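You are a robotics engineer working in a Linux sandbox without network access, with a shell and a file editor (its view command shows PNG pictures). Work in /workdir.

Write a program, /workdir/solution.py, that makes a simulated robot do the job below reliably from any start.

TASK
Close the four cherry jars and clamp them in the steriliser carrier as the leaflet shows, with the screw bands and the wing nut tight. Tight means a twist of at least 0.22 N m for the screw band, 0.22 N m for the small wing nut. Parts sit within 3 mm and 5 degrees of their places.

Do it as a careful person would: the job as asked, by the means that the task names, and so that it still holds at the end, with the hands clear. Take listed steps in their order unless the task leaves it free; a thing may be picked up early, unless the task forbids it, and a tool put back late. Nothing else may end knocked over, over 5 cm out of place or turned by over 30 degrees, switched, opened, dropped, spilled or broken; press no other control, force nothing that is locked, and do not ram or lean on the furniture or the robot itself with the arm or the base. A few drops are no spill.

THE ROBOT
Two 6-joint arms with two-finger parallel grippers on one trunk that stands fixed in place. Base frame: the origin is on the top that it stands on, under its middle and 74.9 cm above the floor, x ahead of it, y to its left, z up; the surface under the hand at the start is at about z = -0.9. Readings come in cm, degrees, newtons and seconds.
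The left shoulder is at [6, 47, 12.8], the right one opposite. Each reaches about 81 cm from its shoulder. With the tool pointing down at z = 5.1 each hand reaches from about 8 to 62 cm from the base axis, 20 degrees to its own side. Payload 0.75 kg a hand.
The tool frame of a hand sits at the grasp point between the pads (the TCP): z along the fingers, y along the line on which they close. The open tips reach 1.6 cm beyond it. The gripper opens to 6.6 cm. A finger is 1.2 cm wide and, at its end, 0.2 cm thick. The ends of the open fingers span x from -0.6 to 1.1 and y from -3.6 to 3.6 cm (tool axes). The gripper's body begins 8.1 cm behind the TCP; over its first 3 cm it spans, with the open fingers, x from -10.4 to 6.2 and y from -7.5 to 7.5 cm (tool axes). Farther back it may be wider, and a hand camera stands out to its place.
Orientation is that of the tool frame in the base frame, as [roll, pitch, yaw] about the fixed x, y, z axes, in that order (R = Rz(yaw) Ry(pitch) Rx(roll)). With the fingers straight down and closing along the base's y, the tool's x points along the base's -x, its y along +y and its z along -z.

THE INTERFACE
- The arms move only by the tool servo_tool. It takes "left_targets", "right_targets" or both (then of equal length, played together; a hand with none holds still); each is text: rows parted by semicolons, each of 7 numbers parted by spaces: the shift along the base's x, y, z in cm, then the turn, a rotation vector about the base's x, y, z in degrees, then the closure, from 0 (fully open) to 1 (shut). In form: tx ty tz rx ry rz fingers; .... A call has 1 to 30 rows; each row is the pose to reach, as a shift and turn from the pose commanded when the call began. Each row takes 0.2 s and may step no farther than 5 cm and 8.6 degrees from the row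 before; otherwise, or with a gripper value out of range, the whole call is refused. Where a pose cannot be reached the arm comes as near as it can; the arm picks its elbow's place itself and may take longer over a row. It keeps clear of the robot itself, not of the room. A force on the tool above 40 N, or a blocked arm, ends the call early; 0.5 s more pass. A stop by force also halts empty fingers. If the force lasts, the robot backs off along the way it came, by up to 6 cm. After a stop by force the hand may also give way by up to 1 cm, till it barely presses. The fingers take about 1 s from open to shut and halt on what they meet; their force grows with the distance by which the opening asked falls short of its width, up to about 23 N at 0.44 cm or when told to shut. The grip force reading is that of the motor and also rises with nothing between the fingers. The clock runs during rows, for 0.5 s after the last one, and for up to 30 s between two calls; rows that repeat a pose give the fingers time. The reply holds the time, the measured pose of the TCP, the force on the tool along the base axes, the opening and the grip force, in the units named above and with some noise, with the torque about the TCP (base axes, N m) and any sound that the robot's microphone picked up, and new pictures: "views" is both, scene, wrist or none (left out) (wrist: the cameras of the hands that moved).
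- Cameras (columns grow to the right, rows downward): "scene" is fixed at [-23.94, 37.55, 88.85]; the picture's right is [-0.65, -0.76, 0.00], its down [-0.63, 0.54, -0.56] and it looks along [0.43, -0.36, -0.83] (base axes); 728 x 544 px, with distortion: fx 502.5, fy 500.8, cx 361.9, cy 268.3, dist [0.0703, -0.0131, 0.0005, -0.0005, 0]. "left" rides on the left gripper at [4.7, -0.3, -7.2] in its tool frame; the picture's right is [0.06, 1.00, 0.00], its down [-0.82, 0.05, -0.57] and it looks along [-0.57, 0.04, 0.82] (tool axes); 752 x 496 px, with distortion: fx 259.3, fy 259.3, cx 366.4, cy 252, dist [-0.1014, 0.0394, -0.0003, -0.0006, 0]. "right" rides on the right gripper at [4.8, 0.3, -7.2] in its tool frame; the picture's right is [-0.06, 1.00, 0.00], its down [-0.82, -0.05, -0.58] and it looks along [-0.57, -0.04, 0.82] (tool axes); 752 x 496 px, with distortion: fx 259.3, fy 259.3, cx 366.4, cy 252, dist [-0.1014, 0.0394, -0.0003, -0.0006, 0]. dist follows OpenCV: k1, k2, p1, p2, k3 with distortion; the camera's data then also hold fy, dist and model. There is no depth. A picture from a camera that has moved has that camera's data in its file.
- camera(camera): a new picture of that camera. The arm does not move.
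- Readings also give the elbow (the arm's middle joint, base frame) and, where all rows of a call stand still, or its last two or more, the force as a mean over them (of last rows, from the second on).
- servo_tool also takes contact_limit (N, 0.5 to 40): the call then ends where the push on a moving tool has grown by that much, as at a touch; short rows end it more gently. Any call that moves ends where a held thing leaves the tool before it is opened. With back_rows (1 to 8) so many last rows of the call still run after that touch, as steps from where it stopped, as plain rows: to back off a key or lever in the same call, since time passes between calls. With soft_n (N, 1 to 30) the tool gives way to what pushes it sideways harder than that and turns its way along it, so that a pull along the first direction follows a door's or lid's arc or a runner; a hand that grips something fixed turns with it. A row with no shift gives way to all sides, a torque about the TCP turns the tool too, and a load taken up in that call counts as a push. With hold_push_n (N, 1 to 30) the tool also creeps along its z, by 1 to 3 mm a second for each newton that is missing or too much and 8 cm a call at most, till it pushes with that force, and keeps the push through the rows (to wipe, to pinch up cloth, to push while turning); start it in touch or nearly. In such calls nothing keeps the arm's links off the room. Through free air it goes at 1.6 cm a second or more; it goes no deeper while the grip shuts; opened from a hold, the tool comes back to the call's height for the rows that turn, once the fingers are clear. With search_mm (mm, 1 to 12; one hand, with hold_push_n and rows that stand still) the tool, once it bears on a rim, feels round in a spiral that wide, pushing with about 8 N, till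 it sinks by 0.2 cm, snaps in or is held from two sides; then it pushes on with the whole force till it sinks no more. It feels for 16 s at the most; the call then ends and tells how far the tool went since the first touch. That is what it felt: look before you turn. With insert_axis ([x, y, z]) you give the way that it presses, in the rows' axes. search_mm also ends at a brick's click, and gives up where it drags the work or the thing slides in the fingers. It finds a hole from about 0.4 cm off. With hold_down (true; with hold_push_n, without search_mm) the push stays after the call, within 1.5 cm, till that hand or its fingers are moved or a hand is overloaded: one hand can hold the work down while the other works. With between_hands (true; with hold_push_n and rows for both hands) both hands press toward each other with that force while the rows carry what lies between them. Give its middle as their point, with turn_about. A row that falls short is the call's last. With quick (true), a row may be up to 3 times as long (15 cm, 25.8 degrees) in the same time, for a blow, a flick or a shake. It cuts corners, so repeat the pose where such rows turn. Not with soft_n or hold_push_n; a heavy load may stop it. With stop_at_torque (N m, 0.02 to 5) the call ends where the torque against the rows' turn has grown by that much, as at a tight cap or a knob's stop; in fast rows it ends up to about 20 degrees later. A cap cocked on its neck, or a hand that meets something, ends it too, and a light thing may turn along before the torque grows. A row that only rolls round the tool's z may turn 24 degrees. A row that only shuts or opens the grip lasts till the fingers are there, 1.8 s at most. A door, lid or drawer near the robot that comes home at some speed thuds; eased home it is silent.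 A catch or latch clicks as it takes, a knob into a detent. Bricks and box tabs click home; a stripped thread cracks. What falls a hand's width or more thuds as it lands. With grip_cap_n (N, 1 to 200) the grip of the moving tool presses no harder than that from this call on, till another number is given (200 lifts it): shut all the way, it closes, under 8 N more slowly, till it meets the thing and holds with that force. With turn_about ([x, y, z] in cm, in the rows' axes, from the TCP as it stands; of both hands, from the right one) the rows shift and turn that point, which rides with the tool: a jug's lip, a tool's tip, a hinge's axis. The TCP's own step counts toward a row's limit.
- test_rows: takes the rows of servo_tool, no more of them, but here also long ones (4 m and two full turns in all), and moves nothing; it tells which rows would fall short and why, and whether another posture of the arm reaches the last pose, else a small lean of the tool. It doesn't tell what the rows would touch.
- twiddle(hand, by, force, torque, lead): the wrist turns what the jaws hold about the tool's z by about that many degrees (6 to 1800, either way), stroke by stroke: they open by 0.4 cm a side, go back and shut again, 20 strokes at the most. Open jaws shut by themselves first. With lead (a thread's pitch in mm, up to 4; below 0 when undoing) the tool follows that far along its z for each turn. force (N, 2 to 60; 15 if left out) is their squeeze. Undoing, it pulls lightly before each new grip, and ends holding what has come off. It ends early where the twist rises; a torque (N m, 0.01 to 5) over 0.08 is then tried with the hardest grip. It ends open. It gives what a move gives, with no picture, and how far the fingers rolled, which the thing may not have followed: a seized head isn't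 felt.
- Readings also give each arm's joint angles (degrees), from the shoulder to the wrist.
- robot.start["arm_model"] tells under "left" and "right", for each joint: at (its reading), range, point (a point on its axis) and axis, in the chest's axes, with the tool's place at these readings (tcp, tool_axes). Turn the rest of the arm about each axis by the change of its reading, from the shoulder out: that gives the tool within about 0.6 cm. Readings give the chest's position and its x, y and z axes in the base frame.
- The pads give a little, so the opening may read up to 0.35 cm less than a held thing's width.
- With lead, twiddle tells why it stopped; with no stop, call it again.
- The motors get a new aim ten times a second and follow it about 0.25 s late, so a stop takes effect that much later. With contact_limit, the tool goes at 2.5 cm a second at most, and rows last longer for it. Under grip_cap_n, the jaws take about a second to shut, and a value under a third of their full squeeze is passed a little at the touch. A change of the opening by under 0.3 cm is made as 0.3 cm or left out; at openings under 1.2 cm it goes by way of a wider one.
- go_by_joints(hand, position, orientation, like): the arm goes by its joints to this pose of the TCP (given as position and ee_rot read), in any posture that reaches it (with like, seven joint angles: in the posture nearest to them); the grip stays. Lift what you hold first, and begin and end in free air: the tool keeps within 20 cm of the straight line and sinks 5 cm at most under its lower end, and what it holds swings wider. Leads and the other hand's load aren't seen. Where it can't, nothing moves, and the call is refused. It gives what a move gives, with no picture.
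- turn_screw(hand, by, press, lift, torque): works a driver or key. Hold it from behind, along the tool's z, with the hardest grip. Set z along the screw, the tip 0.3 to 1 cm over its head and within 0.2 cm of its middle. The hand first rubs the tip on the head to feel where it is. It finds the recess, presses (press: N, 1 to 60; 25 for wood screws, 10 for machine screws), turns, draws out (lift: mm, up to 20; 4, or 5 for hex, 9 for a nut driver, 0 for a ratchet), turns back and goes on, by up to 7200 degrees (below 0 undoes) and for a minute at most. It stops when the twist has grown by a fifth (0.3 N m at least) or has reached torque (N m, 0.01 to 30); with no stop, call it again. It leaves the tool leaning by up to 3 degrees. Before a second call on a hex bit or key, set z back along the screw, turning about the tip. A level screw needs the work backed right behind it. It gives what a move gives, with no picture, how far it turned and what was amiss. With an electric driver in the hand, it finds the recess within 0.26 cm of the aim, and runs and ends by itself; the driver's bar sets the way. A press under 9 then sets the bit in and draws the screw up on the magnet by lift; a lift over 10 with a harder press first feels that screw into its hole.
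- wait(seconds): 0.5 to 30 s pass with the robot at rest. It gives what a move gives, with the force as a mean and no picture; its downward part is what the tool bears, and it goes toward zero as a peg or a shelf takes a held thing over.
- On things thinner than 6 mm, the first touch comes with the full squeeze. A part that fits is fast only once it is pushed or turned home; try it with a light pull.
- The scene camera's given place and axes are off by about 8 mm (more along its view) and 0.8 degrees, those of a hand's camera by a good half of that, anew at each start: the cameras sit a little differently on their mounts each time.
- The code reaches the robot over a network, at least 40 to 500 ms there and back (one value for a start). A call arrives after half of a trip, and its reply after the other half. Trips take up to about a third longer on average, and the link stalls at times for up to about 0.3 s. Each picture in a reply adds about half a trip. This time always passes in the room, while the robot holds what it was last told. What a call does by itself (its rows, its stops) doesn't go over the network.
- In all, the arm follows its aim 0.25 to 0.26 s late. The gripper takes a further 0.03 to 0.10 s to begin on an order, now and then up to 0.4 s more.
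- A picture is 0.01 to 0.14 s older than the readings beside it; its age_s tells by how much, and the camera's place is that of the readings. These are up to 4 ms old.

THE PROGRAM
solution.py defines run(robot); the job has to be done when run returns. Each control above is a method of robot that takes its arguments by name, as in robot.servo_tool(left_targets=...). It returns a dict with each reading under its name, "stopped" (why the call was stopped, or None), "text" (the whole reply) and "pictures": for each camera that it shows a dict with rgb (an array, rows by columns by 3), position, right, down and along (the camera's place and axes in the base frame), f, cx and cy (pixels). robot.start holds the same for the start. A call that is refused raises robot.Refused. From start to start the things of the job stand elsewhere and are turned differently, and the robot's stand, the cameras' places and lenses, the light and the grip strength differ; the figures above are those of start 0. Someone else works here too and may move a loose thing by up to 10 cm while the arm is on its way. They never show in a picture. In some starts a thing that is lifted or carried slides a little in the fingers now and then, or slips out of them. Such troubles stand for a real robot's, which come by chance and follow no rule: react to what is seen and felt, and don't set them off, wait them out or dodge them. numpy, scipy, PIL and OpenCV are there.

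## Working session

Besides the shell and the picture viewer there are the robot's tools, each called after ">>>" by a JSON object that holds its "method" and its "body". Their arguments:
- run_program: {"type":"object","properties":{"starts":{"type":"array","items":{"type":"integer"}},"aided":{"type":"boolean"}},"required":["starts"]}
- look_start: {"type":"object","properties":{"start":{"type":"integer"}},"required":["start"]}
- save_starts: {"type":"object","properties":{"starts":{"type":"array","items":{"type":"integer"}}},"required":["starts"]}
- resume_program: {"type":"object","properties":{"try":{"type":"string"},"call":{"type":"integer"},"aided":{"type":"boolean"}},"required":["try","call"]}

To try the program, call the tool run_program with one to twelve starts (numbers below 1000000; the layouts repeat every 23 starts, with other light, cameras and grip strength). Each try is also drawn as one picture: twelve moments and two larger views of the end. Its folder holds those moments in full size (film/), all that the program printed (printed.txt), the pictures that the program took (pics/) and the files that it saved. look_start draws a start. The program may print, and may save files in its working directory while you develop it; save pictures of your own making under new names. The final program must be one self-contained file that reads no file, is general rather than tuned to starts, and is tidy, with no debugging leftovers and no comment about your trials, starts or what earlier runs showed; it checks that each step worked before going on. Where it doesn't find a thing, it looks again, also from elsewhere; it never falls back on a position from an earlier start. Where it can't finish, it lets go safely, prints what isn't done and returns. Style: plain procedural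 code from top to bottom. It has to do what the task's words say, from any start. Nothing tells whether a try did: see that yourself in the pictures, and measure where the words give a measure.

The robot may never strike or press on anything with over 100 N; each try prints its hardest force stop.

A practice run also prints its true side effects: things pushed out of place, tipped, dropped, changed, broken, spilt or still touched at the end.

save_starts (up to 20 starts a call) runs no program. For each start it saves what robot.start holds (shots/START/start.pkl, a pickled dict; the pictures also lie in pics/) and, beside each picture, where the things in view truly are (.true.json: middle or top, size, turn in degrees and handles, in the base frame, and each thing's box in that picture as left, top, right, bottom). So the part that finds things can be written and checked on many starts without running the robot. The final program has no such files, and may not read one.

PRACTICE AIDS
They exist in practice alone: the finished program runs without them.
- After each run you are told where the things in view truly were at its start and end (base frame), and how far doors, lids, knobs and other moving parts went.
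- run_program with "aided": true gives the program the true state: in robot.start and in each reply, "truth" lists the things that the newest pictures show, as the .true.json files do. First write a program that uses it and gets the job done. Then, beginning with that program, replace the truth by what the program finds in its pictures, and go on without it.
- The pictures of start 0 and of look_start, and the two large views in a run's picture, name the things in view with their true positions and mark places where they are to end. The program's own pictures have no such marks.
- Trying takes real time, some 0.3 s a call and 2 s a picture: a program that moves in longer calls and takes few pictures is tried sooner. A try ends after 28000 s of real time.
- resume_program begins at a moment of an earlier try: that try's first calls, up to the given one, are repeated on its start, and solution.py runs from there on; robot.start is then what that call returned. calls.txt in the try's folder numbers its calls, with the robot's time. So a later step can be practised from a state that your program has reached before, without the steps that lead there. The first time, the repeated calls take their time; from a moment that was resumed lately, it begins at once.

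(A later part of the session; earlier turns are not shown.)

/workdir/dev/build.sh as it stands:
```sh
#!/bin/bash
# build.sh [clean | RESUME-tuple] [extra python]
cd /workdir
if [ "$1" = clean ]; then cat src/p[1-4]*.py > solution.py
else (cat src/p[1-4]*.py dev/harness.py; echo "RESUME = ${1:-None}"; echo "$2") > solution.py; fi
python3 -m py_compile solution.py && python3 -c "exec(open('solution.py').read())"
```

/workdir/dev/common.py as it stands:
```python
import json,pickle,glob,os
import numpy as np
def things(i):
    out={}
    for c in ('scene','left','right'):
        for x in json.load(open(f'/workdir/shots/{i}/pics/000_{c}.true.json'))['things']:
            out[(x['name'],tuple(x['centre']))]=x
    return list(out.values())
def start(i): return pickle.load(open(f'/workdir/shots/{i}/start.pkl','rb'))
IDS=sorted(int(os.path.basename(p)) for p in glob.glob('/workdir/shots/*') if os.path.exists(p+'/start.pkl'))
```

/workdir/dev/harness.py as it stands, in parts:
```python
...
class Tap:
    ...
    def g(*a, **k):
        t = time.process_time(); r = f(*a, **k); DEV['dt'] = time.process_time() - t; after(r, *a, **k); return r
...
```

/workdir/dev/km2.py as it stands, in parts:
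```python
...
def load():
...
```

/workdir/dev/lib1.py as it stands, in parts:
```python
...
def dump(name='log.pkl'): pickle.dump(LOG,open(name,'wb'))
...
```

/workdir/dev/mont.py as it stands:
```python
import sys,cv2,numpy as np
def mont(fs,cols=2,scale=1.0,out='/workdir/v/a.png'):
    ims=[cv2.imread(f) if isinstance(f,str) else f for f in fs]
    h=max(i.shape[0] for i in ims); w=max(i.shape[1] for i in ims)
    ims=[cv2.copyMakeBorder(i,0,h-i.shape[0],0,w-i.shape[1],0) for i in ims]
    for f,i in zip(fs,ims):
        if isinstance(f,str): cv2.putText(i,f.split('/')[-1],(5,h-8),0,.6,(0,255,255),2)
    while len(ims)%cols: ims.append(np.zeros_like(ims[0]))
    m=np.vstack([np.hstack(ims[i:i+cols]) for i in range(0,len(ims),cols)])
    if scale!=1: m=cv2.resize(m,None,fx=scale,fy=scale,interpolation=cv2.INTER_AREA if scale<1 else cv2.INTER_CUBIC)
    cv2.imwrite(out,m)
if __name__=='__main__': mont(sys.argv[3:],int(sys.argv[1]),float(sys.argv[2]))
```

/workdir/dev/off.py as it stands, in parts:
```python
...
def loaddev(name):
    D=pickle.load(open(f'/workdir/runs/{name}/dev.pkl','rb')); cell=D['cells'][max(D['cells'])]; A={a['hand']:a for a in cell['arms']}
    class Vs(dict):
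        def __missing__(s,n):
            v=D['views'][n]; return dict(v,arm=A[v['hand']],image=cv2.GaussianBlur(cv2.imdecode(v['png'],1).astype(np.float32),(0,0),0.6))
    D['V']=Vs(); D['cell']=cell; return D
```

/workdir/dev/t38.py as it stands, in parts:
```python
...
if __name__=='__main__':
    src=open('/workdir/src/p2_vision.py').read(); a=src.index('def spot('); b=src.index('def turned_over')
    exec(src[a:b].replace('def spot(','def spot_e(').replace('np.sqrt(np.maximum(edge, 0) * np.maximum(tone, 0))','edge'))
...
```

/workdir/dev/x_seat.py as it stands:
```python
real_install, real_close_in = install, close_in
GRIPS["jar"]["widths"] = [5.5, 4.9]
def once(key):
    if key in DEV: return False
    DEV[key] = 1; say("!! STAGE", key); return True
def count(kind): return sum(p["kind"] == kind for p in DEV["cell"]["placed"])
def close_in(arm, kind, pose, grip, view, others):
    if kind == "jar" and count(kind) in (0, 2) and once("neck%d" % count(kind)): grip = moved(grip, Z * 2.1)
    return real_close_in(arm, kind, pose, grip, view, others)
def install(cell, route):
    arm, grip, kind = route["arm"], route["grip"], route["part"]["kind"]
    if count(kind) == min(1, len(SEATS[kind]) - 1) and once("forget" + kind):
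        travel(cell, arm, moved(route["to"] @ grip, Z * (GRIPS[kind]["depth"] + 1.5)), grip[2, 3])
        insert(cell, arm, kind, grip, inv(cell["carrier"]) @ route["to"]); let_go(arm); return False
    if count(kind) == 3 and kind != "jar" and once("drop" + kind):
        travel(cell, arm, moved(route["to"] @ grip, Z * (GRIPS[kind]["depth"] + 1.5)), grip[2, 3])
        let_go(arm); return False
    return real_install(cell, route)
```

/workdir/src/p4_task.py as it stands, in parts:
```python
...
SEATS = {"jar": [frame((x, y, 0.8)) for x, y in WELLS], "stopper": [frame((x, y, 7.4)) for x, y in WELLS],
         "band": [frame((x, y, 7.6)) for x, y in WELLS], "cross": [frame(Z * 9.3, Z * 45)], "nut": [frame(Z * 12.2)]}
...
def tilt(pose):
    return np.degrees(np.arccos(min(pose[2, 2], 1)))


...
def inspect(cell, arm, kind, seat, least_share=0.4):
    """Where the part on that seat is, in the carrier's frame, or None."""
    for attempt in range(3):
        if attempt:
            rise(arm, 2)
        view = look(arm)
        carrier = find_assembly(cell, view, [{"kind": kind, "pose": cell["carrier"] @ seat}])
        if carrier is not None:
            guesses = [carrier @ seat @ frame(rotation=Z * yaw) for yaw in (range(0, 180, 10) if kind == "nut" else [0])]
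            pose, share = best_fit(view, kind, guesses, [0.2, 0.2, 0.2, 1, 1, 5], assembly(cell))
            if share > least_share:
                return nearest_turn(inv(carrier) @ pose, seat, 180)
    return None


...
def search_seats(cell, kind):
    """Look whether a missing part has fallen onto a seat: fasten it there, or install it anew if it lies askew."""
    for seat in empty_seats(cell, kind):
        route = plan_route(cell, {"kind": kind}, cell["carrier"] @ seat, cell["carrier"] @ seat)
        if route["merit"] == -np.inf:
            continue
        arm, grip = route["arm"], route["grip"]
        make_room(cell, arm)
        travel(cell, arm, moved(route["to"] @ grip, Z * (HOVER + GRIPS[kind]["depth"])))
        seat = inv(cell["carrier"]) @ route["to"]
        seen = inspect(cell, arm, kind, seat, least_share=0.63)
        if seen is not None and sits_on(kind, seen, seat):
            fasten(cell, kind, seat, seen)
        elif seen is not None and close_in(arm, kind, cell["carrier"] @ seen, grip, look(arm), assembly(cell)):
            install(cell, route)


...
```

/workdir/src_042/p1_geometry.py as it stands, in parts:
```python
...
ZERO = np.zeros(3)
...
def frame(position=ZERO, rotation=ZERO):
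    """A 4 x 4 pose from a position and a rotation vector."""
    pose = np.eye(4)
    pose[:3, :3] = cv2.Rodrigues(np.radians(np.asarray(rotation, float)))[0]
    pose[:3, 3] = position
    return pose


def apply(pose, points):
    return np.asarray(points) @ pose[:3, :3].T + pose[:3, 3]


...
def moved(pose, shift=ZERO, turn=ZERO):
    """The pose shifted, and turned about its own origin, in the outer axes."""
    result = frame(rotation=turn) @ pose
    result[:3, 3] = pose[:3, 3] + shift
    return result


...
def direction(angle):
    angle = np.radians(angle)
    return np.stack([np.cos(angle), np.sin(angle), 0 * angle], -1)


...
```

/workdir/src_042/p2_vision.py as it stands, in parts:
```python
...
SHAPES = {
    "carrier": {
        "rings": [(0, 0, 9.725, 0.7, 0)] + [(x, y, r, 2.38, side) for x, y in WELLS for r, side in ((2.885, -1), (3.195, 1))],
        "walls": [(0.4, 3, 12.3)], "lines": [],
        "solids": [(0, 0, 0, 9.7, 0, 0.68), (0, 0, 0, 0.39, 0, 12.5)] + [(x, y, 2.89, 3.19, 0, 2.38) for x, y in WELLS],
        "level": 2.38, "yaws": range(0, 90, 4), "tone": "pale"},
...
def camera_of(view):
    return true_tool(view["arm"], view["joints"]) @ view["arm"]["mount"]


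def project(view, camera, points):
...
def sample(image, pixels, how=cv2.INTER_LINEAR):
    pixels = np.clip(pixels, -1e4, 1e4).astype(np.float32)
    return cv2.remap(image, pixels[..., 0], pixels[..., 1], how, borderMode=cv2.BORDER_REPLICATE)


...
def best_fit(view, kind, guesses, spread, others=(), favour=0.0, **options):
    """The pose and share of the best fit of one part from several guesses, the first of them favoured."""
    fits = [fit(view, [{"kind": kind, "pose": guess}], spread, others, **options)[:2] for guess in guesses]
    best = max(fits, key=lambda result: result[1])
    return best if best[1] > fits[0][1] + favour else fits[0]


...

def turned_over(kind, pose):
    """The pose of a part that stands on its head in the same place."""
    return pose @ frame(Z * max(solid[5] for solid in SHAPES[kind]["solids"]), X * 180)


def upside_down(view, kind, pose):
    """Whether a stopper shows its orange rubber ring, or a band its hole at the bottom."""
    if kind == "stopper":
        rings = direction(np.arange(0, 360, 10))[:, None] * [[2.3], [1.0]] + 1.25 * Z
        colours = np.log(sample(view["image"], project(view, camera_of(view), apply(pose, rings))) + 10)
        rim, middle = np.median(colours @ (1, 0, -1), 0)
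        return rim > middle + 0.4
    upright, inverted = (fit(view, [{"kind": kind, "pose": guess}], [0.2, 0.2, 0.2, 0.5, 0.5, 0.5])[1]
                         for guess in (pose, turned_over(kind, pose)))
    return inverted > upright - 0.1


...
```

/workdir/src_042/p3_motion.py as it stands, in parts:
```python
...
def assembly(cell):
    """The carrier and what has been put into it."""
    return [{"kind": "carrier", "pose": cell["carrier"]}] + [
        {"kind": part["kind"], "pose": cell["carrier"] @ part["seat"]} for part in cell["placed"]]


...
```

```bash
cd /workdir/dev; cat off.py; cat > t60.py <<'E'
from off import *
import glob
from multiprocessing import Pool
def work(run):
    D=loaddev(run); out=[]
    for f in D['fits']:
        if f['where']!='search_seats>inspect' or len(f['parts'])>1: continue
        kind=f['parts'][0]['kind']
        if kind=='carrier': continue
        v=D['V'][f['n']]; g=f['parts'][0]['pose']
        t=[t for t in v['truth'] if kind in t['name']]
        t=min(t,key=lambda t:norm(t['centre'][:2]-g[:2,3])) if t else None
        cls='e' if t is None or norm(t['centre'][:2]-g[:2,3])>2 else 'F' if t['tilt']<5 else 'c'
        gs=[g@frame(rotation=Z*y) for y in (range(0,180,10) if kind=='nut' else [0])]
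        gs+=[moved(g,turn=direction(a)*12) for a in range(0,360,60)]
        p,s=best_fit(v,kind,gs,[0.3,0.3,0.3,4,4,5],f['others'])
        ring=direction(np.arange(0,360,10))[:,None]*[[0.5],[1.0],[1.4]]+ (7.2 if kind=='jar' else 0)*Z
        col=np.log(sample(v['image'],project(v,camera_of(v),apply(g,ring)))+10)-v['arm']['wood']
        red=np.median(col@(1,-1,0))
        u=project(v,camera_of(v),g[:3,3]).astype(int); im=cv2.copyMakeBorder(v['image'][...,::-1].astype(np.uint8),90,90,90,90,0)[u[1]:u[1]+180,u[0]:u[0]+180].copy()
        out.append((kind,cls,run,f['n'],f['share'],s,tilt(p),t['tilt'] if t else -1,red,im))
    return out
runs=[r.split('/')[-1] for r in sorted(glob.glob('../runs/04[0-3]_*'))]
with Pool(4) as P: R=sum(P.map(work,runs),[])
pickle.dump(R,open('seat.pkl','wb'))
for kind in SEATS:
    for cls in 'ecF':
        r=[x for x in R if x[0]==kind and x[1]==cls]
        if r: a=np.array([x[4:9] for x in r]); print(kind,cls,len(r),'old',a[:,0].min().round(2),a[:,0].max().round(2),'new',a[:,1].min().round(2),a[:,1].max().round(2),'red',a[:,4].min().round(2),a[:,4].max().round(2))
        if cls=='c': 
            for x in r: print('    ',x[2:4],np.round(x[4:9],2))
E
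OMP_NUM_THREADS=1 python3 t60.py
```

```text
import pickle,sys,time
from mont import mont
for f in ('p1_geometry','p2_vision'): exec(open(f'/workdir/src/{f}.py').read())
np.set_printoptions(precision=2,suppress=True,linewidth=220,legacy='1.25')
KIND={'small cherry jar':'jar','glass stopper':'stopper','hold-down cross':'cross','screw band':'band','small wing nut':'nut','steriliser carrier':'carrier','leaflet':'leaflet'}
def loadrun(st,run='012'):
    L=pickle.load(open(f'/workdir/runs/{run}_start{st}/log.pkl','rb')); B=pickle.load(open(f'/workdir/dev/ba_012_start{st}.pkl','rb'))
    parts=[dict(kind=KIND[t['name']],pose=frame([*t['centre'][:2],B['z0']],Z*t['yaw'])) for t in B['th']]
    return L,parts,B['z0']
def overlay(view,parts,others=(),z=3,pad=15,size=None,col=(0,255,0)):
    _,uv,_=visible_edges(view,parts,others); im=view['image'][...,::-1].astype(np.uint8)
    if not len(uv): return np.zeros((10,10,3),np.uint8)
    lo,hi=uv.min(0)-pad,uv.max(0)+pad
    if size: z=size/(hi-lo).max(); c=(lo+hi)/2; lo=c-size/z/2; hi=c+size/z/2
    im=cv2.warpAffine(im,np.array([[z,0,-lo[0]*z],[0,z,-lo[1]*z]]),tuple(((hi-lo)*z).round().astype(int)),flags=cv2.INTER_CUBIC)
    for u in uv: cv2.circle(im,tuple(((u-lo)*z*16).astype(int)),14,col,-1,cv2.LINE_AA,4)
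    return im
def geofit(kind,make,g,obs,keys,reaches=(5,4,3,3,2,2),sd=(.1,.1,.1,.2,.2,1)):
    """obs: list of (view,pose,others); returns refined g and poses"""
    poses=[o[1] for o in obs]; n=len(keys); g0=dict(g)
    for reach in reaches:
        H=np.zeros((n+6*len(obs),)*2); b=np.zeros(len(H)); R=[]
        for i,(v,P0,others) in enumerate(obs):
            P=poses[i]; cam=camera_of(v); eye=apply(inv(P),cam[:3,3]); SHAPES[kind].update(make(g))
            E,_=edges_of(kind,eye); W=apply(P,E); pts,uv,nn=visible_edges(v,[dict(kind=kind,pose=P)],others)
            s=slice(n+6*i,n+6*i+6); pr=np.diag(np.array(sd,float)**-2); H[s,s]+=pr; b[s]-=pr@difference(P,P0)
            if len(pts)<5: continue
            idx=[np.argmin(norm(W-p,axis=1)) for p in pts]; off,w=seek_edges(v,uv,nn,reach); w=w/(1+(off/(reach/3))**2)
            r=((project(v,cam,pts[:,None]+0.01*np.eye(3))-uv[:,None])*nn[:,None]).sum(2)/0.01
            Jm=np.zeros((len(pts),len(H))); Jm[:,s]=np.c_[r,np.radians(np.cross(pts-P[:3,3],r))]
            for j,k in enumerate(keys):
                for e in (1e-5,-1e-5):
                    SHAPES[kind].update(make({**g,k:g[k]+e})); E2,_=edges_of(kind,eye)
                    if len(E2)==len(E): Jm[:,j]=((apply(P,E2)-W)[idx]*r).sum(1)/e; break
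            H+=Jm.T*w@Jm; b+=Jm.T*w@off; R.append(off[w>0])
        H[:n,:n]+=np.eye(n)*10; b[:n]-=10*np.array([g[k]-g0[k] for k in keys]); x=np.linalg.solve(H,b)
        for j,k in enumerate(keys): g[k]+=x[j]
        poses=[moved(P,d[:3],d[3:]) for P,d in zip(poses,x[n:].reshape(-1,6))]
    SHAPES[kind].update(make(g)); print(kind,{k:round(float(v),3) for k,v in g.items()},'res',np.median(abs(np.concatenate(R))).round(2))
    return poses
def loaddev(name):
    D=pickle.load(open(f'/workdir/runs/{name}/dev.pkl','rb')); cell=D['cells'][max(D['cells'])]; A={a['hand']:a for a in cell['arms']}
    class Vs(dict):
        def __missing__(s,n):
            v=D['views'][n]; return dict(v,arm=A[v['hand']],image=cv2.GaussianBlur(cv2.imdecode(v['png'],1).astype(np.float32),(0,0),0.6))
    D['V']=Vs(); D['cell']=cell; return Dmultiprocessing.pool.RemoteTraceback: 
"""
Traceback (most recent call last):
  File "/workdir/dev/t60.py", line 21, in work
    out.append((kind,cls,run,f['n'],f['share'],s,tilt(p),t['tilt'] if t else -1,red,im))
                                                 ^^^^
NameError: name 'tilt' is not defined
"""

The above exception was the direct cause of the following exception:

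Traceback (most recent call last):
  File "/workdir/dev/t60.py", line 24, in <module>
    with Pool(4) as P: R=sum(P.map(work,runs),[])
                             ~~~~~^^^^^^^^^^^
NameError: name 'tilt' is not defined
```

```bash
cd /workdir/dev; sed -i 's/^import glob/import glob\nfor f in ("p3_motion","p4_task"): exec(open(f"\/workdir\/src\/{f}.py").read())/' t60.py; OMP_NUM_THREADS=1 python3 t60.py; python3 - <<'E'
from off import *
R=pickle.load(open('seat.pkl','rb'))
ims=[]
for kind,cls in (('jar','e'),('jar','F'),('stopper','e'),('stopper','c'),('stopper','F'),('band','c')):
    r=[x for x in R if x[:2]==(kind,cls)]; r=[r[i] for i in np.linspace(0,len(r)-1,6).astype(int)]; ims+=[x[-1] for x in r]
mont(ims,6,1)
E
```

```text
jar e 57 old 0.28 0.65 new 0.35 0.68 red -0.35 -0.14
jar F 14 old 0.69 0.86 new 0.72 0.87 red 0.68 0.82
stopper e 48 old 0.28 0.65 new 0.49 0.69 red 0.56 0.89
stopper c 6 old 0.5 0.69 new 0.8 0.95 red -0.42 -0.3
     ('041_start39', 409) [ 0.56  0.92 12.13 13.   -0.3 ]
     ('041_start39', 411) [ 0.6   0.91 12.04 13.   -0.3 ]
     ('041_start39', 413) [ 0.69  0.95 12.36 13.   -0.3 ]
     ('041_start41', 398) [ 0.65  0.8   7.23 10.   -0.42]
     ('043_start41', 330) [ 0.5   0.86 15.49 17.   -0.4 ]
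     ('043_start41', 332) [ 0.64  0.91 15.82 17.   -0.39]
stopper F 21 old 0.77 0.97 new 0.78 0.98 red -0.42 -0.13
band e 75 old 0.22 0.59 new 0.36 0.63 red -0.42 0.8
band c 21 old 0.4 0.54 new 0.51 0.6 red -0.27 -0.17
     ('041_start41', 922) [ 0.48  0.56 14.31 33.   -0.19]
     ('041_start41', 924) [ 0.47  0.54 12.26 33.   -0.24]
     ('041_start41', 926) [ 0.47  0.58 10.42 33.   -0.27]
     ('041_start41', 953) [ 0.45  0.51 14.64 33.   -0.17]
     ('041_start41', 955) [ 0.44  0.55 13.11 33.   -0.2 ]
     ('041_start41', 957) [ 0.41  0.58 14.23 33.   -0.23]
     ('041_start41', 984) [ 0.51  0.57 15.06 33.   -0.18]
     ('041_start41', 986) [ 0.51  0.56 13.73 33.   -0.21]
     ('041_start41', 988) [ 0.5   0.56 12.82 33.   -0.24]
     ('041_start41', 1015) [ 0.47  0.52 14.53 33.   -0.17]
     ('041_start41', 1017) [ 0.47  0.58 12.99 33.   -0.22]
     ('041_start41', 1019) [ 0.5   0.59 14.43 33.   -0.24]
     ('041_start41', 1046) [ 0.44  0.59 14.12 33.   -0.18]
     ('041_start41', 1048) [ 0.52  0.58 12.97 33.   -0.22]
     ('041_start41', 1050) [ 0.49  0.58  9.63 33.   -0.26]
     ('041_start41', 1077) [ 0.43  0.59 14.23 33.   -0.18]
     ('041_start41', 1079) [ 0.5   0.55 13.08 33.   -0.22]
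     ('041_start41', 1081) [ 0.54  0.59 15.15 33.   -0.25]
     ('041_start41', 1108) [ 0.4   0.54 14.28 33.   -0.18]
     ('041_start41', 1110) [ 0.45  0.55 13.42 33.   -0.21]
     ('041_start41', 1112) [ 0.54  0.6  14.4  33.   -0.22]
band F 17 old 0.87 0.99 new 0.87 0.99 red -0.41 -0.17
cross F 8 old 0.65 0.87 new 0.67 0.88 red -0.35 -0.14
nut F 11 old 0.89 0.94 new 0.91 0.96 red -0.33 -0.13
```

View /workdir/v/a.png

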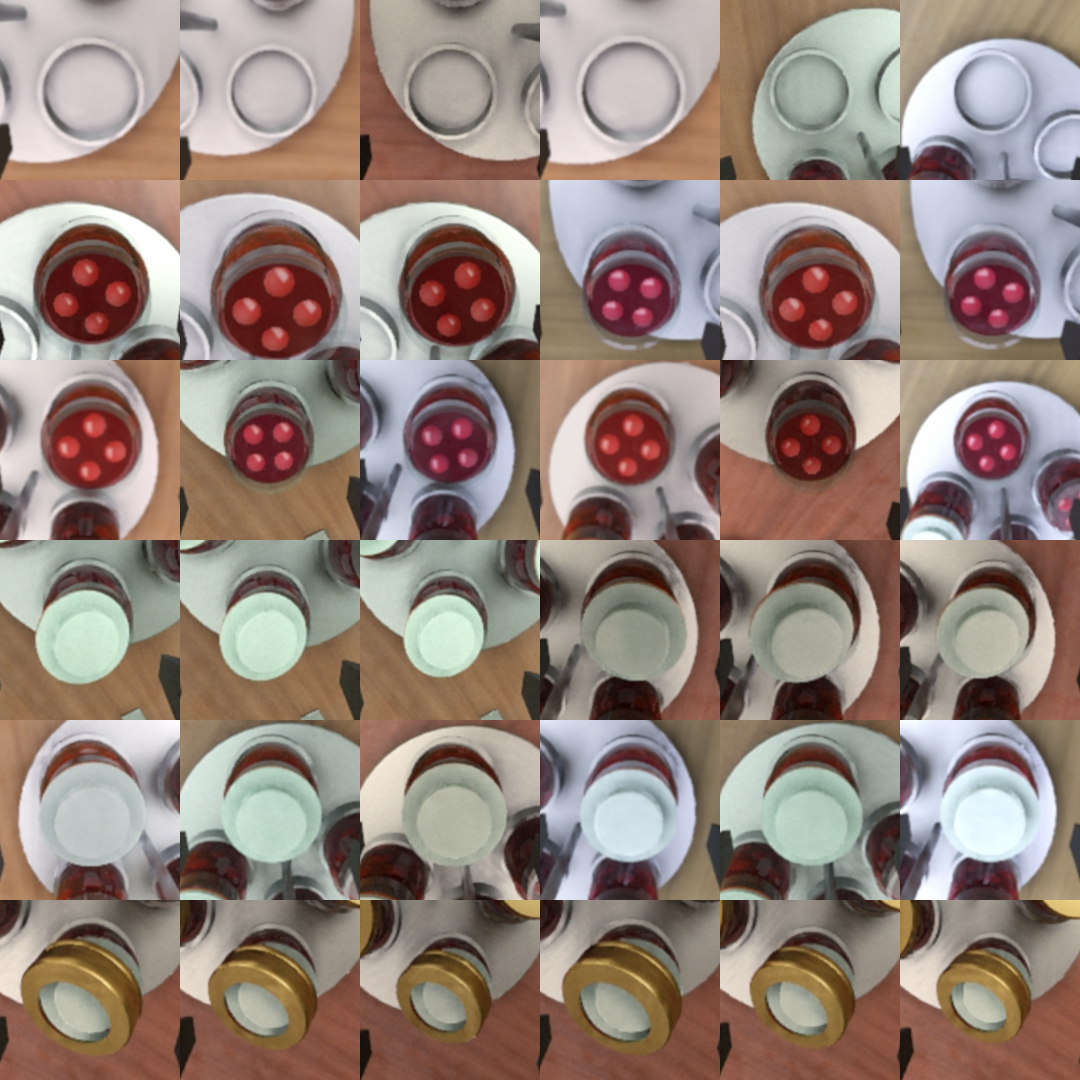

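```bash
cd /workdir/dev; cat > t61.py <<'E'
from off import *
import glob
for f in ("p3_motion","p4_task"): exec(open(f"/workdir/src/{f}.py").read())
from multiprocessing import Pool
def work(run):
    try: D=loaddev(run)
    except FileNotFoundError: return []
    out=[]
    for f in D['fits']:
        if not f['where'].endswith('inspect') or len(f['parts'])>1: continue
        kind=f['parts'][0]['kind']
        if kind=='carrier': continue
        v=D['V'][f['n']]; g=f['parts'][0]['pose']
        t=[t for t in v['truth'] if kind in t['name']]
        t=min(t,key=lambda t:norm(t['centre'][:2]-g[:2,3])) if t else None
        cls='e' if t is None or norm(t['centre'][:2]-g[:2,3])>2.5 else 'F' if t['tilt']<5 else 'c'
        t0=time.process_time()
        gs=[moved(g,turn=direction(a)*12) for a in range(0,360,60)]
        p,s=best_fit(v,kind,gs,[0.2,0.2,0.2,1,1,5],f['others']); dt=time.process_time()-t0
        ring=direction(np.arange(0,360,10))[:,None]*[[0.5],[1.0],[1.4]]+SHAPES[kind]['level']*Z
        col=np.log(sample(v['image'],project(v,camera_of(v),apply(f['pose'],ring)))+10)-v['arm']['wood']
        red=np.median(col@(1,-1,0))
        out.append((kind,cls,run,f['n'],f['share'],s,s-f['share'],t['tilt'] if t else -1,red,dt))
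    return out
runs=[r.split('/')[-1] for r in sorted(glob.glob('../runs/04[0-3]_*')+glob.glob('../runs/032_*')+glob.glob('../runs/029_*'))]
with Pool(4) as P: R=sum(P.map(work,runs,1),[])
for kind in SEATS:
    for cls in 'ecF':
        r=[x for x in R if x[0]==kind and x[1]==cls]
        if r:
            a=np.array([x[4:10] for x in r]); mm=lambda i:(a[:,i].min().round(2),a[:,i].max().round(2))
            print(kind,cls,len(r),'level',mm(0),'tilted',mm(1),'gain',mm(2),'red',mm(4),'cpu',a[:,5].mean().round(2))
for x in R:
    if x[1]=='F' and x[6]>0.08 or x[1]=='c' and x[7]<30: print(x[:4],np.round(x[4:],2))
E
OMP_NUM_THREADS=1 timeout 570 python3 t61.py
```

```text
jar e 57 level (0.28, 0.65) tilted (0.32, 0.65) gain (-0.07, 0.28) red (-0.35, -0.13) cpu 0.15
jar c 3 level (0.29, 0.4) tilted (0.3, 0.36) gain (-0.1, 0.05) red (0.36, 0.47) cpu 0.16
jar F 147 level (0.33, 0.96) tilted (0.35, 0.55) gain (-0.56, 0.04) red (0.14, 1.26) cpu 0.15
stopper e 48 level (0.28, 0.65) tilted (0.41, 0.69) gain (-0.07, 0.3) red (0.55, 0.88) cpu 0.13
stopper c 8 level (0.5, 0.69) tilted (0.68, 0.94) gain (0.08, 0.31) red (-0.42, -0.22) cpu 0.12
stopper F 135 level (0.64, 1.0) tilted (0.41, 0.83) gain (-0.55, -0.02) red (-0.43, -0.12) cpu 0.11
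band e 75 level (0.22, 0.59) tilted (0.34, 0.61) gain (-0.08, 0.19) red (-0.42, 0.8) cpu 0.14
band c 21 level (0.4, 0.54) tilted (0.46, 0.59) gain (-0.01, 0.16) red (-0.41, -0.4) cpu 0.14
band F 993 level (0.67, 0.99) tilted (0.44, 0.88) gain (-0.48, -0.01) red (-0.44, 0.4) cpu 0.13
cross F 34 level (0.65, 0.87) tilted (0.53, 0.73) gain (-0.28, -0.1) red (-0.35, -0.14) cpu 0.26
nut F 2798 level (0.56, 0.99) tilted (0.47, 0.88) gain (-0.37, 0.09) red (-0.34, -0.13) cpu 0.16
('stopper', 'c', '029_start1', 315) [ 0.64  0.72  0.08 14.   -0.22  0.11]
('stopper', 'c', '029_start1', 337) [ 0.53  0.68  0.15 14.   -0.22  0.11]
('nut', 'F', '029_start1', 933) [ 0.69  0.78  0.08  0.   -0.17  0.16]
('nut', 'F', '029_start19', 897) [ 0.68  0.77  0.09  0.   -0.2   0.17]
('nut', 'F', '032_start41', 960) [ 0.71  0.79  0.08  0.   -0.32  0.17]
('stopper', 'c', '041_start39', 409) [ 0.56  0.87  0.31 13.   -0.3   0.12]
('stopper', 'c', '041_start39', 411) [ 0.6   0.9   0.3  13.   -0.3   0.12]
('stopper', 'c', '041_start39', 413) [ 0.69  0.94  0.25 13.   -0.3   0.11]
('stopper', 'c', '041_start41', 398) [ 0.65  0.77  0.12 10.   -0.42  0.12]
('stopper', 'c', '043_start41', 330) [ 0.5   0.78  0.29 17.   -0.4   0.12]
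('stopper', 'c', '043_start41', 332) [ 0.64  0.8   0.16 17.   -0.39  0.13]
```

```bash
cd /workdir/dev; sed -e "s/if kind=='carrier': continue/if kind not in ('jar','band'): continue/" -e "s/p,s=best_fit.*; dt/s=0; dt/" t61.py | head -n -2 > t62.py; cat >> t62.py <<'E'
for x in R:
    if x[0]=='jar' and x[1]!='e' and (x[8]<0.5 or x[4]<0.55) or x[0]=='band' and x[1]=='F' and x[8]>-0.1: print(x[:4],np.round([x[4],x[7],x[8]],2))
E
OMP_NUM_THREADS=1 timeout 570 python3 t62.py
```

```text
(no output)
```

```bash
cd /workdir/dev; ls -la t62.py; sed -n 10,22p t62.py; tail -5 t62.py
```

```text
-rw-r--r-- 1 agent agent 1844 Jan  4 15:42 t62.py
        if not f['where'].endswith('inspect') or len(f['parts'])>1: continue
        kind=f['parts'][0]['kind']
        if kind not in ('jar','band'): continue
        v=D['V'][f['n']]; g=f['parts'][0]['pose']
        t=[t for t in v['truth'] if kind in t['name']]
        t=min(t,key=lambda t:norm(t['centre'][:2]-g[:2,3])) if t else None
        cls='e' if t is None or norm(t['centre'][:2]-g[:2,3])>2.5 else 'F' if t['tilt']<5 else 'c'
        t0=time.process_time()
        gs=[moved(g,turn=direction(a)*12) for a in range(0,360,60)]
        s=0; dt=time.process_time()-t0
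        ring=direction(np.arange(0,360,10))[:,None]*[[0.5],[1.0],[1.4]]+SHAPES[kind]['level']*Z
        col=np.log(sample(v['image'],project(v,camera_of(v),apply(f['pose'],ring)))+10)-v['arm']['wood']
        red=np.median(col@(1,-1,0))
        if r:
            a=np.array([x[4:10] for x in r]); mm=lambda i:(a[:,i].min().round(2),a[:,i].max().round(2))
            print(kind,cls,len(r),'level',mm(0),'tilted',mm(1),'gain',mm(2),'red',mm(4),'cpu',a[:,5].mean().round(2))
for x in R:
    if x[0]=='jar' and x[1]!='e' and (x[8]<0.5 or x[4]<0.55) or x[0]=='band' and x[1]=='F' and x[8]>-0.1: print(x[:4],np.round([x[4],x[7],x[8]],2))
```

```bash
cd /workdir/dev; free -g | head -2; nproc; sed -i 's/Pool(4)/Pool(2)/' t62.py; time OMP_NUM_THREADS=1 timeout 400 python3 -u t62.py; echo rc $?
```

```text
               total        used        free      shared  buff/cache   available
Mem:               3           0           3           0           0           3
2
jar e 57 level (0.28, 0.65) tilted (0.0, 0.0) gain (-0.65, -0.28) red (-0.35, -0.13) cpu 0.0
jar c 3 level (0.29, 0.4) tilted (0.0, 0.0) gain (-0.4, -0.29) red (0.36, 0.47) cpu 0.0
jar F 147 level (0.33, 0.96) tilted (0.0, 0.0) gain (-0.96, -0.33) red (0.14, 1.26) cpu 0.0
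band e 75 level (0.22, 0.59) tilted (0.0, 0.0) gain (-0.59, -0.22) red (-0.42, 0.8) cpu 0.0
band c 21 level (0.4, 0.54) tilted (0.0, 0.0) gain (-0.54, -0.4) red (-0.41, -0.4) cpu 0.0
band F 993 level (0.67, 0.99) tilted (0.0, 0.0) gain (-0.99, -0.67) red (-0.44, 0.4) cpu 0.0
('jar', 'F', '029_start1', 134) [0.85 0.   0.45]
('jar', 'F', '029_start14', 136) [0.46 0.   0.74]
('jar', 'F', '029_start15', 144) [0.33 0.   1.01]
('jar', 'F', '029_start15', 200) [0.87 0.   0.29]
('jar', 'F', '029_start20', 151) [0.82 0.   0.47]
('jar', 'c', '029_start21', 257) [ 0.4  57.    0.47]
('jar', 'c', '029_start21', 259) [ 0.29 57.    0.46]
('jar', 'c', '029_start21', 261) [ 0.31 57.    0.36]
('jar', 'F', '029_start22', 70) [0.52 0.   0.8 ]
('jar', 'F', '029_start9', 88) [0.51 0.   1.04]
('jar', 'F', '032_start31', 170) [0.83 0.   0.15]
('jar', 'F', '032_start36', 150) [0.79 0.   0.16]
('jar', 'F', '041_start36', 205) [0.81 0.   0.14]
('jar', 'F', '042_start36', 143) [0.81 0.   0.16]
('jar', 'F', '042_start39', 149) [0.83 0.   0.48]
('jar', 'F', '043_start36', 185) [0.77 0.   0.18]
('band', 'F', '043_start39', 658) [0.95 0.   0.4 ]
('band', 'F', '043_start39', 663) [0.88 0.   0.26]
('band', 'F', '043_start39', 675) [0.88 0.   0.24]
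('band', 'F', '043_start39', 690) [0.94 0.   0.24]
('band', 'F', '043_start39', 705) [0.91 0.   0.28]
('band', 'F', '043_start39', 719) [0.91 0.   0.32]
('band', 'F', '043_start39', 737) [0.86 0.   0.31]
rc 0
real	0m9.574s
user	0m13.938s
sys	0m3.022s
```

```bash
cd /workdir/dev; for q in 70 85; do sed -e "s/np.median(col@(1,-1,0))/np.percentile(col@(1,-1,0),$q)/" -e "s/if kind not in ('jar','band'): continue/if kind=='carrier': continue/" t62.py | head -n -2 > t63.py; echo q $q; OMP_NUM_THREADS=1 timeout 200 python3 -u t63.py | sed 's/level.*red/red/'; done
```

```text
q 70
jar e 57 red (-0.35, -0.13) cpu 0.0
jar c 3 red (0.58, 0.69) cpu 0.0
jar F 147 red (0.21, 1.31) cpu 0.0
stopper e 48 red (0.59, 0.92) cpu 0.0
stopper c 8 red (-0.42, -0.22) cpu 0.0
stopper F 135 red (-0.42, -0.11) cpu 0.0
band e 75 red (-0.41, 0.84) cpu 0.0
band c 21 red (-0.4, -0.37) cpu 0.0
band F 993 red (-0.44, 0.53) cpu 0.0
cross F 34 red (-0.35, -0.13) cpu 0.0
nut F 2798 red (-0.33, -0.12) cpu 0.0
q 85
jar e 57 red (-0.35, -0.13) cpu 0.0
jar c 3 red (0.77, 0.82) cpu 0.0
jar F 147 red (0.37, 1.38) cpu 0.0
stopper e 48 red (0.65, 0.94) cpu 0.0
stopper c 8 red (-0.41, -0.21) cpu 0.0
stopper F 135 red (-0.42, -0.11) cpu 0.0
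band e 75 red (-0.41, 0.87) cpu 0.0
band c 21 red (-0.21, -0.17) cpu 0.0
band F 993 red (-0.43, 0.64) cpu 0.0
cross F 34 red (-0.34, -0.13) cpu 0.0
nut F 2798 red (-0.32, 0.02) cpu 0.0
```

```bash
cd /workdir; python3 - <<'E'
p='src/p2_vision.py'; s=open(p).read()
s=s.replace('''def turned_over(kind, pose):''','''def colours_round(view, pose, radii, height):
    """The colours, as logarithms, on level rings round a part's axis."""
    rings = direction(np.arange(0, 360, 10))[:, None] * np.array(radii)[:, None] + height * Z
    return np.log(sample(view["image"], project(view, camera_of(view), apply(pose, rings))) + 10)


def has_its_colour(view, kind, pose):
    """Whether a jar shows red, and no cherries show where a stopper or a band has closed it."""
    colours = colours_round(view, pose, (0.5, 1.0, 1.4), SHAPES[kind]["level"]) - view["arm"]["wood"]
    return kind in ("cross", "nut") or (np.percentile(colours @ (1, -1, 0), 85) > 0.2) == (kind == "jar")


def turned_over(kind, pose):''')
s=s.replace('''        rings = direction(np.arange(0, 360, 10))[:, None] * [[2.3], [1.0]] + 1.25 * Z
        colours = np.log(sample(view["image"], project(view, camera_of(view), apply(pose, rings))) + 10)
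        rim, middle = np.median(colours @ (1, 0, -1), 0)
''','''        rim, middle = np.median(colours_round(view, pose, (2.3, 1.0), 1.25) @ (1, 0, -1), 0)
''')
open(p,'w').write(s)
p='src/p4_task.py'; s=open(p).read()
s=s.replace('''    """Where the part on that seat is, in the carrier's frame, or None."""
''','''    """Where the part on that seat is, in the carrier's frame, or None. The nut may be turned, a stopper cocked."""
    turns = {"nut": [Z * yaw for yaw in range(10, 180, 10)], "stopper": 12 * direction(np.arange(0, 360, 60))}.get(kind, [])
''')
s=s.replace('''            guesses = [carrier @ seat @ frame(rotation=Z * yaw) for yaw in (range(0, 180, 10) if kind == "nut" else [0])]
            pose, share = best_fit(view, kind, guesses, [0.2, 0.2, 0.2, 1, 1, 5], assembly(cell))
            if share > least_share:''','''            guesses = [carrier @ seat @ frame(rotation=turn) for turn in (ZERO, *turns)]
            pose, share = best_fit(view, kind, guesses, [0.2, 0.2, 0.2, 1, 1, 5], assembly(cell), 0.05 * (kind == "stopper"))
            if share > least_share and has_its_colour(view, kind, pose):''')
s=s.replace('least_share=0.63','least_share=0.67')
open(p,'w').write(s)
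E
diff src_042/p2_vision.py src/p2_vision.py; grep -n 'inspect\|has_its' dev/smoke.py | head; dev/build.sh clean; cd dev; OMP_NUM_THREADS=1 timeout 500 python3 smoke.py 3 0.0 2>&1 | tail -8; cd ..; dev/build.sh None "$(cat dev/x_seat.py)"
```

```text
277a278,289
> def colours_round(view, pose, radii, height):
>     """The colours, as logarithms, on level rings round a part's axis."""
>     rings = direction(np.arange(0, 360, 10))[:, None] * np.array(radii)[:, None] + height * Z
>     return np.log(sample(view["image"], project(view, camera_of(view), apply(pose, rings))) + 10)
> 
> 
> def has_its_colour(view, kind, pose):
>     """Whether a jar shows red, and no cherries show where a stopper or a band has closed it."""
>     colours = colours_round(view, pose, (0.5, 1.0, 1.4), SHAPES[kind]["level"]) - view["arm"]["wood"]
>     return kind in ("cross", "nut") or (np.percentile(colours @ (1, -1, 0), 85) > 0.2) == (kind == "jar")
> 
> 
286,288c298
<         rings = direction(np.arange(0, 360, 10))[:, None] * [[2.3], [1.0]] + 1.25 * Z
<         colours = np.log(sample(view["image"], project(view, camera_of(view), apply(pose, rings))) + 10)
<         rim, middle = np.median(colours @ (1, 0, -1), 0)
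---
>         rim, middle = np.median(colours_round(view, pose, (2.3, 1.0), 1.25) @ (1, 0, -1), 0)
A jar is missing or would not go in; looking over the table again.
A jar is missing or would not go in; looking over the table again.
A jar is missing or would not go in; looking over the table again.
A jar is missing or would not go in; looking over the table again.
A jar is missing or would not go in; looking over the table again.
A jar is missing or would not go in; looking over the table again.
Not done, as a jar could not be put in its place. Still to be fitted: 4 x jar, 4 x stopper, 4 x band, 1 x cross, 1 x nut
578 calls 803.4000000000118
```

```bash
cd /workdir/dev; grep -n 'upside_down\|rgb' smoke.py | cut -c1-220; cat > t64.py <<'E'
from off import *
import glob, collections
C=collections.Counter()
for run in [r.split('/')[-1] for r in sorted(glob.glob('../runs/04[0-3]_*')+glob.glob('../runs/032_*'))]:
    try: D=loaddev(run)
    except FileNotFoundError: continue
    for f in D['fits']:
        kind=f['parts'][0]['kind']
        if not f['where'].endswith('inspect') or len(f['parts'])>1 or kind not in('jar','stopper','band'): continue
        v=D['V'][f['n']]; g=f['parts'][0]['pose']
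        there=any(kind in t['name'] and norm(t['centre'][:2]-g[:2,3])<2.5 for t in v['truth'])
        C[kind,'there' if there else 'empty',bool(has_its_colour(v,kind,f['pose']))]+=1
for k in sorted(C): print(k,C[k])
E
OMP_NUM_THREADS=1 python3 t64.py
```

```text
11:def upside_down(*a): return False
('band', 'empty', False) 3
('band', 'empty', True) 72
('band', 'there', False) 7
('band', 'there', True) 680
('jar', 'empty', False) 57
('jar', 'there', True) 98
('stopper', 'empty', False) 48
('stopper', 'there', True) 98
```

```bash
cd /workdir; sed -i '11a def has_its_colour(*a): return True' dev/smoke.py; dev/build.sh clean; cd dev; OMP_NUM_THREADS=1 timeout 500 python3 smoke.py 3 0.0 2>&1 | tail -3; cd ..; dev/build.sh None "$(cat dev/x_seat.py)"
```

```text
A nut is tight at 0.43 N m.
Done: the jars are closed and clamped.
523 calls 661.600000000006
```

>>> {"method": "run_program", "body": {"starts": [36,39,48,41], "aided": true}}

```text
start 36: the program ran to its end; ended at 2270 s after 1384 calls; force stops 0; side effects: none; picture: runs/044_start36/film.png
truly, at the start (base frame, cm): small cherry jar middle [49.5, 0.4, 2.8], turned 106.0 degrees; glass stopper middle [43.7, -18.8, 0.1], turned -171.0 degrees; small cherry jar middle [28.7, 48.1, 2.8], turned 86.0 degrees; glass stopper middle [34.4, -13.1, 0.1], turned -64.0 degrees; small cherry jar middle [25.9, 16.7, 2.8], turned 3.0 degrees; glass stopper middle [51.8, -29.9, 0.1], turned 140.0 degrees; small cherry jar middle [4.9, 27.8, 2.8], turned 178.0 degrees; glass stopper middle [32.6, -24.0, 0.1], turned -80.0 degrees; hold-down cross middle [40.7, 25.8, 0.3], turned -94.0 degrees; screw band middle [23.1, -31.6, 0.0], turned -113.0 degrees; screw band middle [41.1, -35.3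, 0.0], turned 83.0 degrees; screw band middle [7.5, -17.3, 0.0], turned -166.0 degrees; screw band middle [24.4, -17.1, 0.0], turned 108.0 degrees; small wing nut middle [18.1, 19.4, 0.1], turned -109.0 degrees; steriliser carrier middle [29.0, 2.0, 5.4], turned -84.0 degrees; leaflet middle [68.1, 15.7, 12.4], turned -82.0 degrees
truly, at the end (base frame, cm): small cherry jar middle [33.6, -1.8, 3.6], turned 151.0 degrees; glass stopper middle [24.4, 5.6, 7.5], turned -130.0 degrees; small cherry jar middle [32.8, 6.7, 3.6], turned 74.0 degrees; glass stopper middle [33.6, -1.8, 7.5], turned -50.0 degrees; small cherry jar middle [25.2, -2.7, 3.6], turned -48.0 degrees; glass stopper middle [32.8, 6.7, 7.5], turned -142.0 degrees; small cherry jar middle [24.4, 5.7, 3.6], turned 175.0 degrees; glass stopper middle [25.2, -2.7, 7.5], turned -88.0 degrees; hold-down cross middle [29.0, 2.0, 9.6], turned -129.0 degrees; screw band middle [33.6, -1.8, 7.0], turned -9.0 degrees; screw band middle [24.4, 5.7, 7.0], turned -58.0 degrees; screw band middle [25.2, -2.7, 7.0], turned -42.0 degrees; screw band middle [32.8, 6.7, 7.0], turned -113.0 degrees; small wing nut middle [29.0, 2.0, 11.6], turned -8.0 degrees
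A jar is missing or would not go in; looking over the table again.
A stopper is missing or would not go in; looking over the table again.
A stopper is missing or would not go in; looking over the table again.
A stopper is missing or would not go in; looking over the table again.
A stopper is missing or would not go in; looking over the table again.
A band is tight at 0.34 N m.
A band is missing or would not go in; looking over the table again.
A band is tight at 0.34 N m.
A band is tight at 0.37 N m.
A band is missing or would not go in; looking over the table again.
A band is tight at 0.36 N m.
A cross is missing or would not go in; looking over the table again.
A nut is missing or would not go in; looking over the table again.
A nut is missing or would not go in; looking over the table again.
A nut is tight at 0.45 N m.
Done: the jars are closed and clamped.

start 39: the program ran to its end; ended at 986 s after 585 calls; force stops 0; side effects: none; picture: runs/044_start39/film.png
truly, at the start (base frame, cm): small cherry jar middle [23.6, 15.2, 3.1], turned -86.0 degrees; glass stopper middle [21.5, -39.9, 0.5], turned -1.0 degrees; small cherry jar middle [6.7, 8.9, 3.1], turned 39.0 degrees; glass stopper middle [32.1, -20.2, 0.5], turned 130.0 degrees; small cherry jar middle [53.1, 21.0, 3.1], turned -16.0 degrees; glass stopper middle [23.6, -21.4, 0.5], turned 168.0 degrees; small cherry jar middle [22.7, 24.7, 3.1], turned -150.0 degrees; glass stopper middle [31.3, -31.0, 0.5], turned 38.0 degrees; hold-down cross middle [36.4, 19.7, 0.6], turned 85.0 degrees; screw band middle [12.0, -28.3, 0.3], turned -153.0 degrees; screw band middle [11.4, -12.5, 0.3], turned -81.0 degrees; screw band middle [45.6, -10.1, 0.3], turned -114.0 degrees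; screw band middle [51.1, -22.8, 0.3], turned -104.0 degrees; small wing nut middle [14.0, 20.3, 0.4], turned 72.0 degrees; steriliser carrier middle [28.4, -3.2, 5.8], turned -94.0 degrees; leaflet middle [72.2, 4.6, 12.8], turned -89.0 degrees
truly, at the end (base frame, cm): small cherry jar middle [32.8, 0.7, 3.9], turned -30.0 degrees; glass stopper middle [33.3, 0.5, 8.3], turned 22.0 degrees; small cherry jar middle [32.3, -7.8, 3.9], turned 4.0 degrees; glass stopper middle [23.9, -7.1, 8.0], turned 152.0 degrees; small cherry jar middle [24.4, 1.2, 3.9], turned -49.0 degrees; glass stopper middle [24.5, 1.2, 7.9], turned -165.0 degrees; small cherry jar middle [24.0, -7.1, 3.9], turned -52.0 degrees; glass stopper middle [32.3, -7.8, 7.9], turned 97.0 degrees; hold-down cross middle [36.4, 19.7, 0.6], turned 85.0 degrees; screw band middle [12.0, -28.3, 0.3], turned -153.0 degrees; screw band middle [11.4, -12.5, 0.3], turned -81.0 degrees; screw band middle [45.6, -10.1, 0.3], turned -114.0 degrees; screw band middle [51.1, -22.8, 0.3], turned -104.0 degrees; small wing nut middle [14.0, 20.3, 0.4], turned 72.0 degrees
A jar is missing or would not go in; looking over the table again.
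A stopper is missing or would not go in; looking over the table again.
A stopper is missing or would not go in; looking over the table again.
A stopper is missing or would not go in; looking over the table again.
A stopper is missing or would not go in; looking over the table again.
A stopper is missing or would not go in; looking over the table again.
A stopper is missing or would not go in; looking over the table again.
A stopper is missing or would not go in; looking over the table again.
A stopper is missing or would not go in; looking over the table again.
Not done, as a stopper could not be put in its place. Still to be fitted: 1 x stopper, 4 x band, 1 x cross, 1 x nut

start 48: the program ran to its end; ended at 1585 s after 1009 calls; force stops 0; side effects: none; picture: runs/044_start48/film.png
truly, at the start (base frame, cm): small cherry jar middle [10.0, 2.8, 2.7], turned 47.0 degrees; glass stopper middle [35.1, -32.0, 0.1], turned 61.0 degrees; small cherry jar middle [31.4, 42.1, 2.7], turned -173.0 degrees; glass stopper middle [3.2, -17.0, 0.1], turned -136.0 degrees; small cherry jar middle [48.8, 5.1, 2.7], turned 122.0 degrees; glass stopper middle [59.3, 7.7, 0.1], turned -61.0 degrees; small cherry jar middle [20.8, 21.0, 2.7], turned -24.0 degrees; glass stopper middle [53.4, -26.0, 0.1], turned 175.0 degrees; hold-down cross middle [53.8, 26.4, 0.2], turned 95.0 degrees; screw band middle [26.9, -21.7, -0.1], turned 75.0 degrees; screw band middle [16.0, -27.3, -0.1], turned -124.0 degrees; screw band middle [39.2, -10.6, -0.1], turned -157.0 degrees; screw band middle [43.5, -25.4, -0.1], turned 164.0 degrees; small wing nut middle [38.7, 23.3, 0.0], turned 136.0 degrees; steriliser carrier middle [31.0, 5.1, 5.4], turned -87.0 degrees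; leaflet middle [75.1, 17.7, 12.4], turned -85.0 degrees
truly, at the end (base frame, cm): small cherry jar middle [34.8, 9.6, 3.5], turned 109.0 degrees; glass stopper middle [26.4, 9.1, 7.5], turned 112.0 degrees; small cherry jar middle [35.3, 1.2, 3.5], turned 178.0 degrees; glass stopper middle [27.0, 0.6, 7.5], turned 165.0 degrees; small cherry jar middle [26.4, 9.1, 3.5], turned 84.0 degrees; glass stopper middle [34.9, 9.6, 7.5], turned -121.0 degrees; small cherry jar middle [27.0, 0.6, 3.5], turned -68.0 degrees; glass stopper middle [35.2, 1.2, 7.5], turned -148.0 degrees; hold-down cross middle [53.8, 26.4, 0.2], turned 95.0 degrees; screw band middle [35.4, 9.0, 7.6], turned -122.0 degrees; screw band middle [27.0, 0.6, 7.0], turned 34.0 degrees; screw band middle [35.3, 1.2, 7.0], turned 55.0 degrees; screw band middle [26.4, 9.1, 7.0], turned 31.0 degrees; small wing nut middle [38.7, 23.3, 0.0], turned 136.0 degrees
A jar is missing or would not go in; looking over the table again.
A stopper is missing or would not go in; looking over the table again.
A stopper is missing or would not go in; looking over the table again.
A band is tight at 0.36 N m.
A band is missing or would not go in; looking over the table again.
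A band is tight at 0.35 N m.
A band is tight at 0.34 N m.
A band is missing or would not go in; looking over the table again.
A band is missing or would not go in; looking over the table again.
A band is missing or would not go in; looking over the table again.
A band is missing or would not go in; looking over the table again.
A band is missing or would not go in; looking over the table again.
A band is missing or would not go in; looking over the table again.
A band is missing or would not go in; looking over the table again.
Not done, as a band could not be put in its place. Still to be fitted: 1 x band, 1 x cross, 1 x nut

start 41: the program ran to its end; ended at 1959 s after 1269 calls; force stops 0; side effects: none; picture: runs/044_start41/film.png
truly, at the start (base frame, cm): small cherry jar middle [32.3, 21.2, 3.2], turned -171.0 degrees; glass stopper middle [10.9, -2.4, 0.5], turned -101.0 degrees; small cherry jar middle [9.4, 12.7, 3.2], turned 117.0 degrees; glass stopper middle [36.4, -17.3, 0.5], turned 119.0 degrees; small cherry jar middle [36.8, 50.5, 3.2], turned 142.0 degrees; glass stopper middle [54.4, 15.6, 0.5], turned -144.0 degrees; small cherry jar middle [18.2, 34.7, 3.2], turned 23.0 degrees; glass stopper middle [54.7, -20.9, 0.5], turned -176.0 degrees; hold-down cross middle [49.5, 37.1, 0.7], turned -91.0 degrees; screw band middle [26.8, -23.2, 0.4], turned 90.0 degrees; screw band middle [28.7, -37.5, 0.4], turned -74.0 degrees; screw band middle [13.8, -17.2, 0.4], turned -7.0 degrees; screw band middle [47.0, -13.0, 0.4], turned -2.0 degrees; small wing nut middle [23.5, 49.8, 0.5], turned 71.0 degrees; steriliser carrier middle [31.6, 4.5, 5.9], turned -91.0 degrees; leaflet middle [73.5, 6.6, 12.9], turned -91.0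 degrees
truly, at the end (base frame, cm): small cherry jar middle [35.9, 8.9, 4.0], turned -161.0 degrees; glass stopper middle [35.9, 8.9, 7.9], turned -93.0 degrees; small cherry jar middle [35.6, 0.4, 4.0], turned 80.0 degrees; glass stopper middle [35.5, 0.5, 7.9], turned 140.0 degrees; small cherry jar middle [27.2, 0.5, 4.0], turned 9.0 degrees; glass stopper middle [27.4, 9.1, 7.9], turned 162.0 degrees; small cherry jar middle [27.4, 9.1, 4.0], turned -15.0 degrees; glass stopper middle [27.2, 0.5, 7.9], turned -172.0 degrees; hold-down cross middle [31.5, 4.7, 10.0], turned -136.0 degrees; screw band middle [35.6, 0.4, 7.4], turned -162.0 degrees; screw band middle [27.2, 0.5, 7.4], turned 121.0 degrees; screw band middle [35.9, 8.9, 7.4], turned 106.0 degrees; screw band middle [27.4, 9.1, 7.4], turned -151.0 degrees; small wing nut middle [31.6, 4.7, 12.0], turned 75.0 degrees
A jar is missing or would not go in; looking over the table again.
A stopper is missing or would not go in; looking over the table again.
A stopper is missing or would not go in; looking over the table again.
A band is tight at 0.36 N m.
A band is missing or would not go in; looking over the table again.
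A band is tight at 0.36 N m.
A band is tight at 0.36 N m.
A band is missing or would not go in; looking over the table again.
A band is tight at 0.36 N m.
A cross is missing or would not go in; looking over the table again.
A nut is missing or would not go in; looking over the table again.
A nut is missing or would not go in; looking over the table again.
A nut is tight at 0.42 N m.
Done: the jars are closed and clamped.
```

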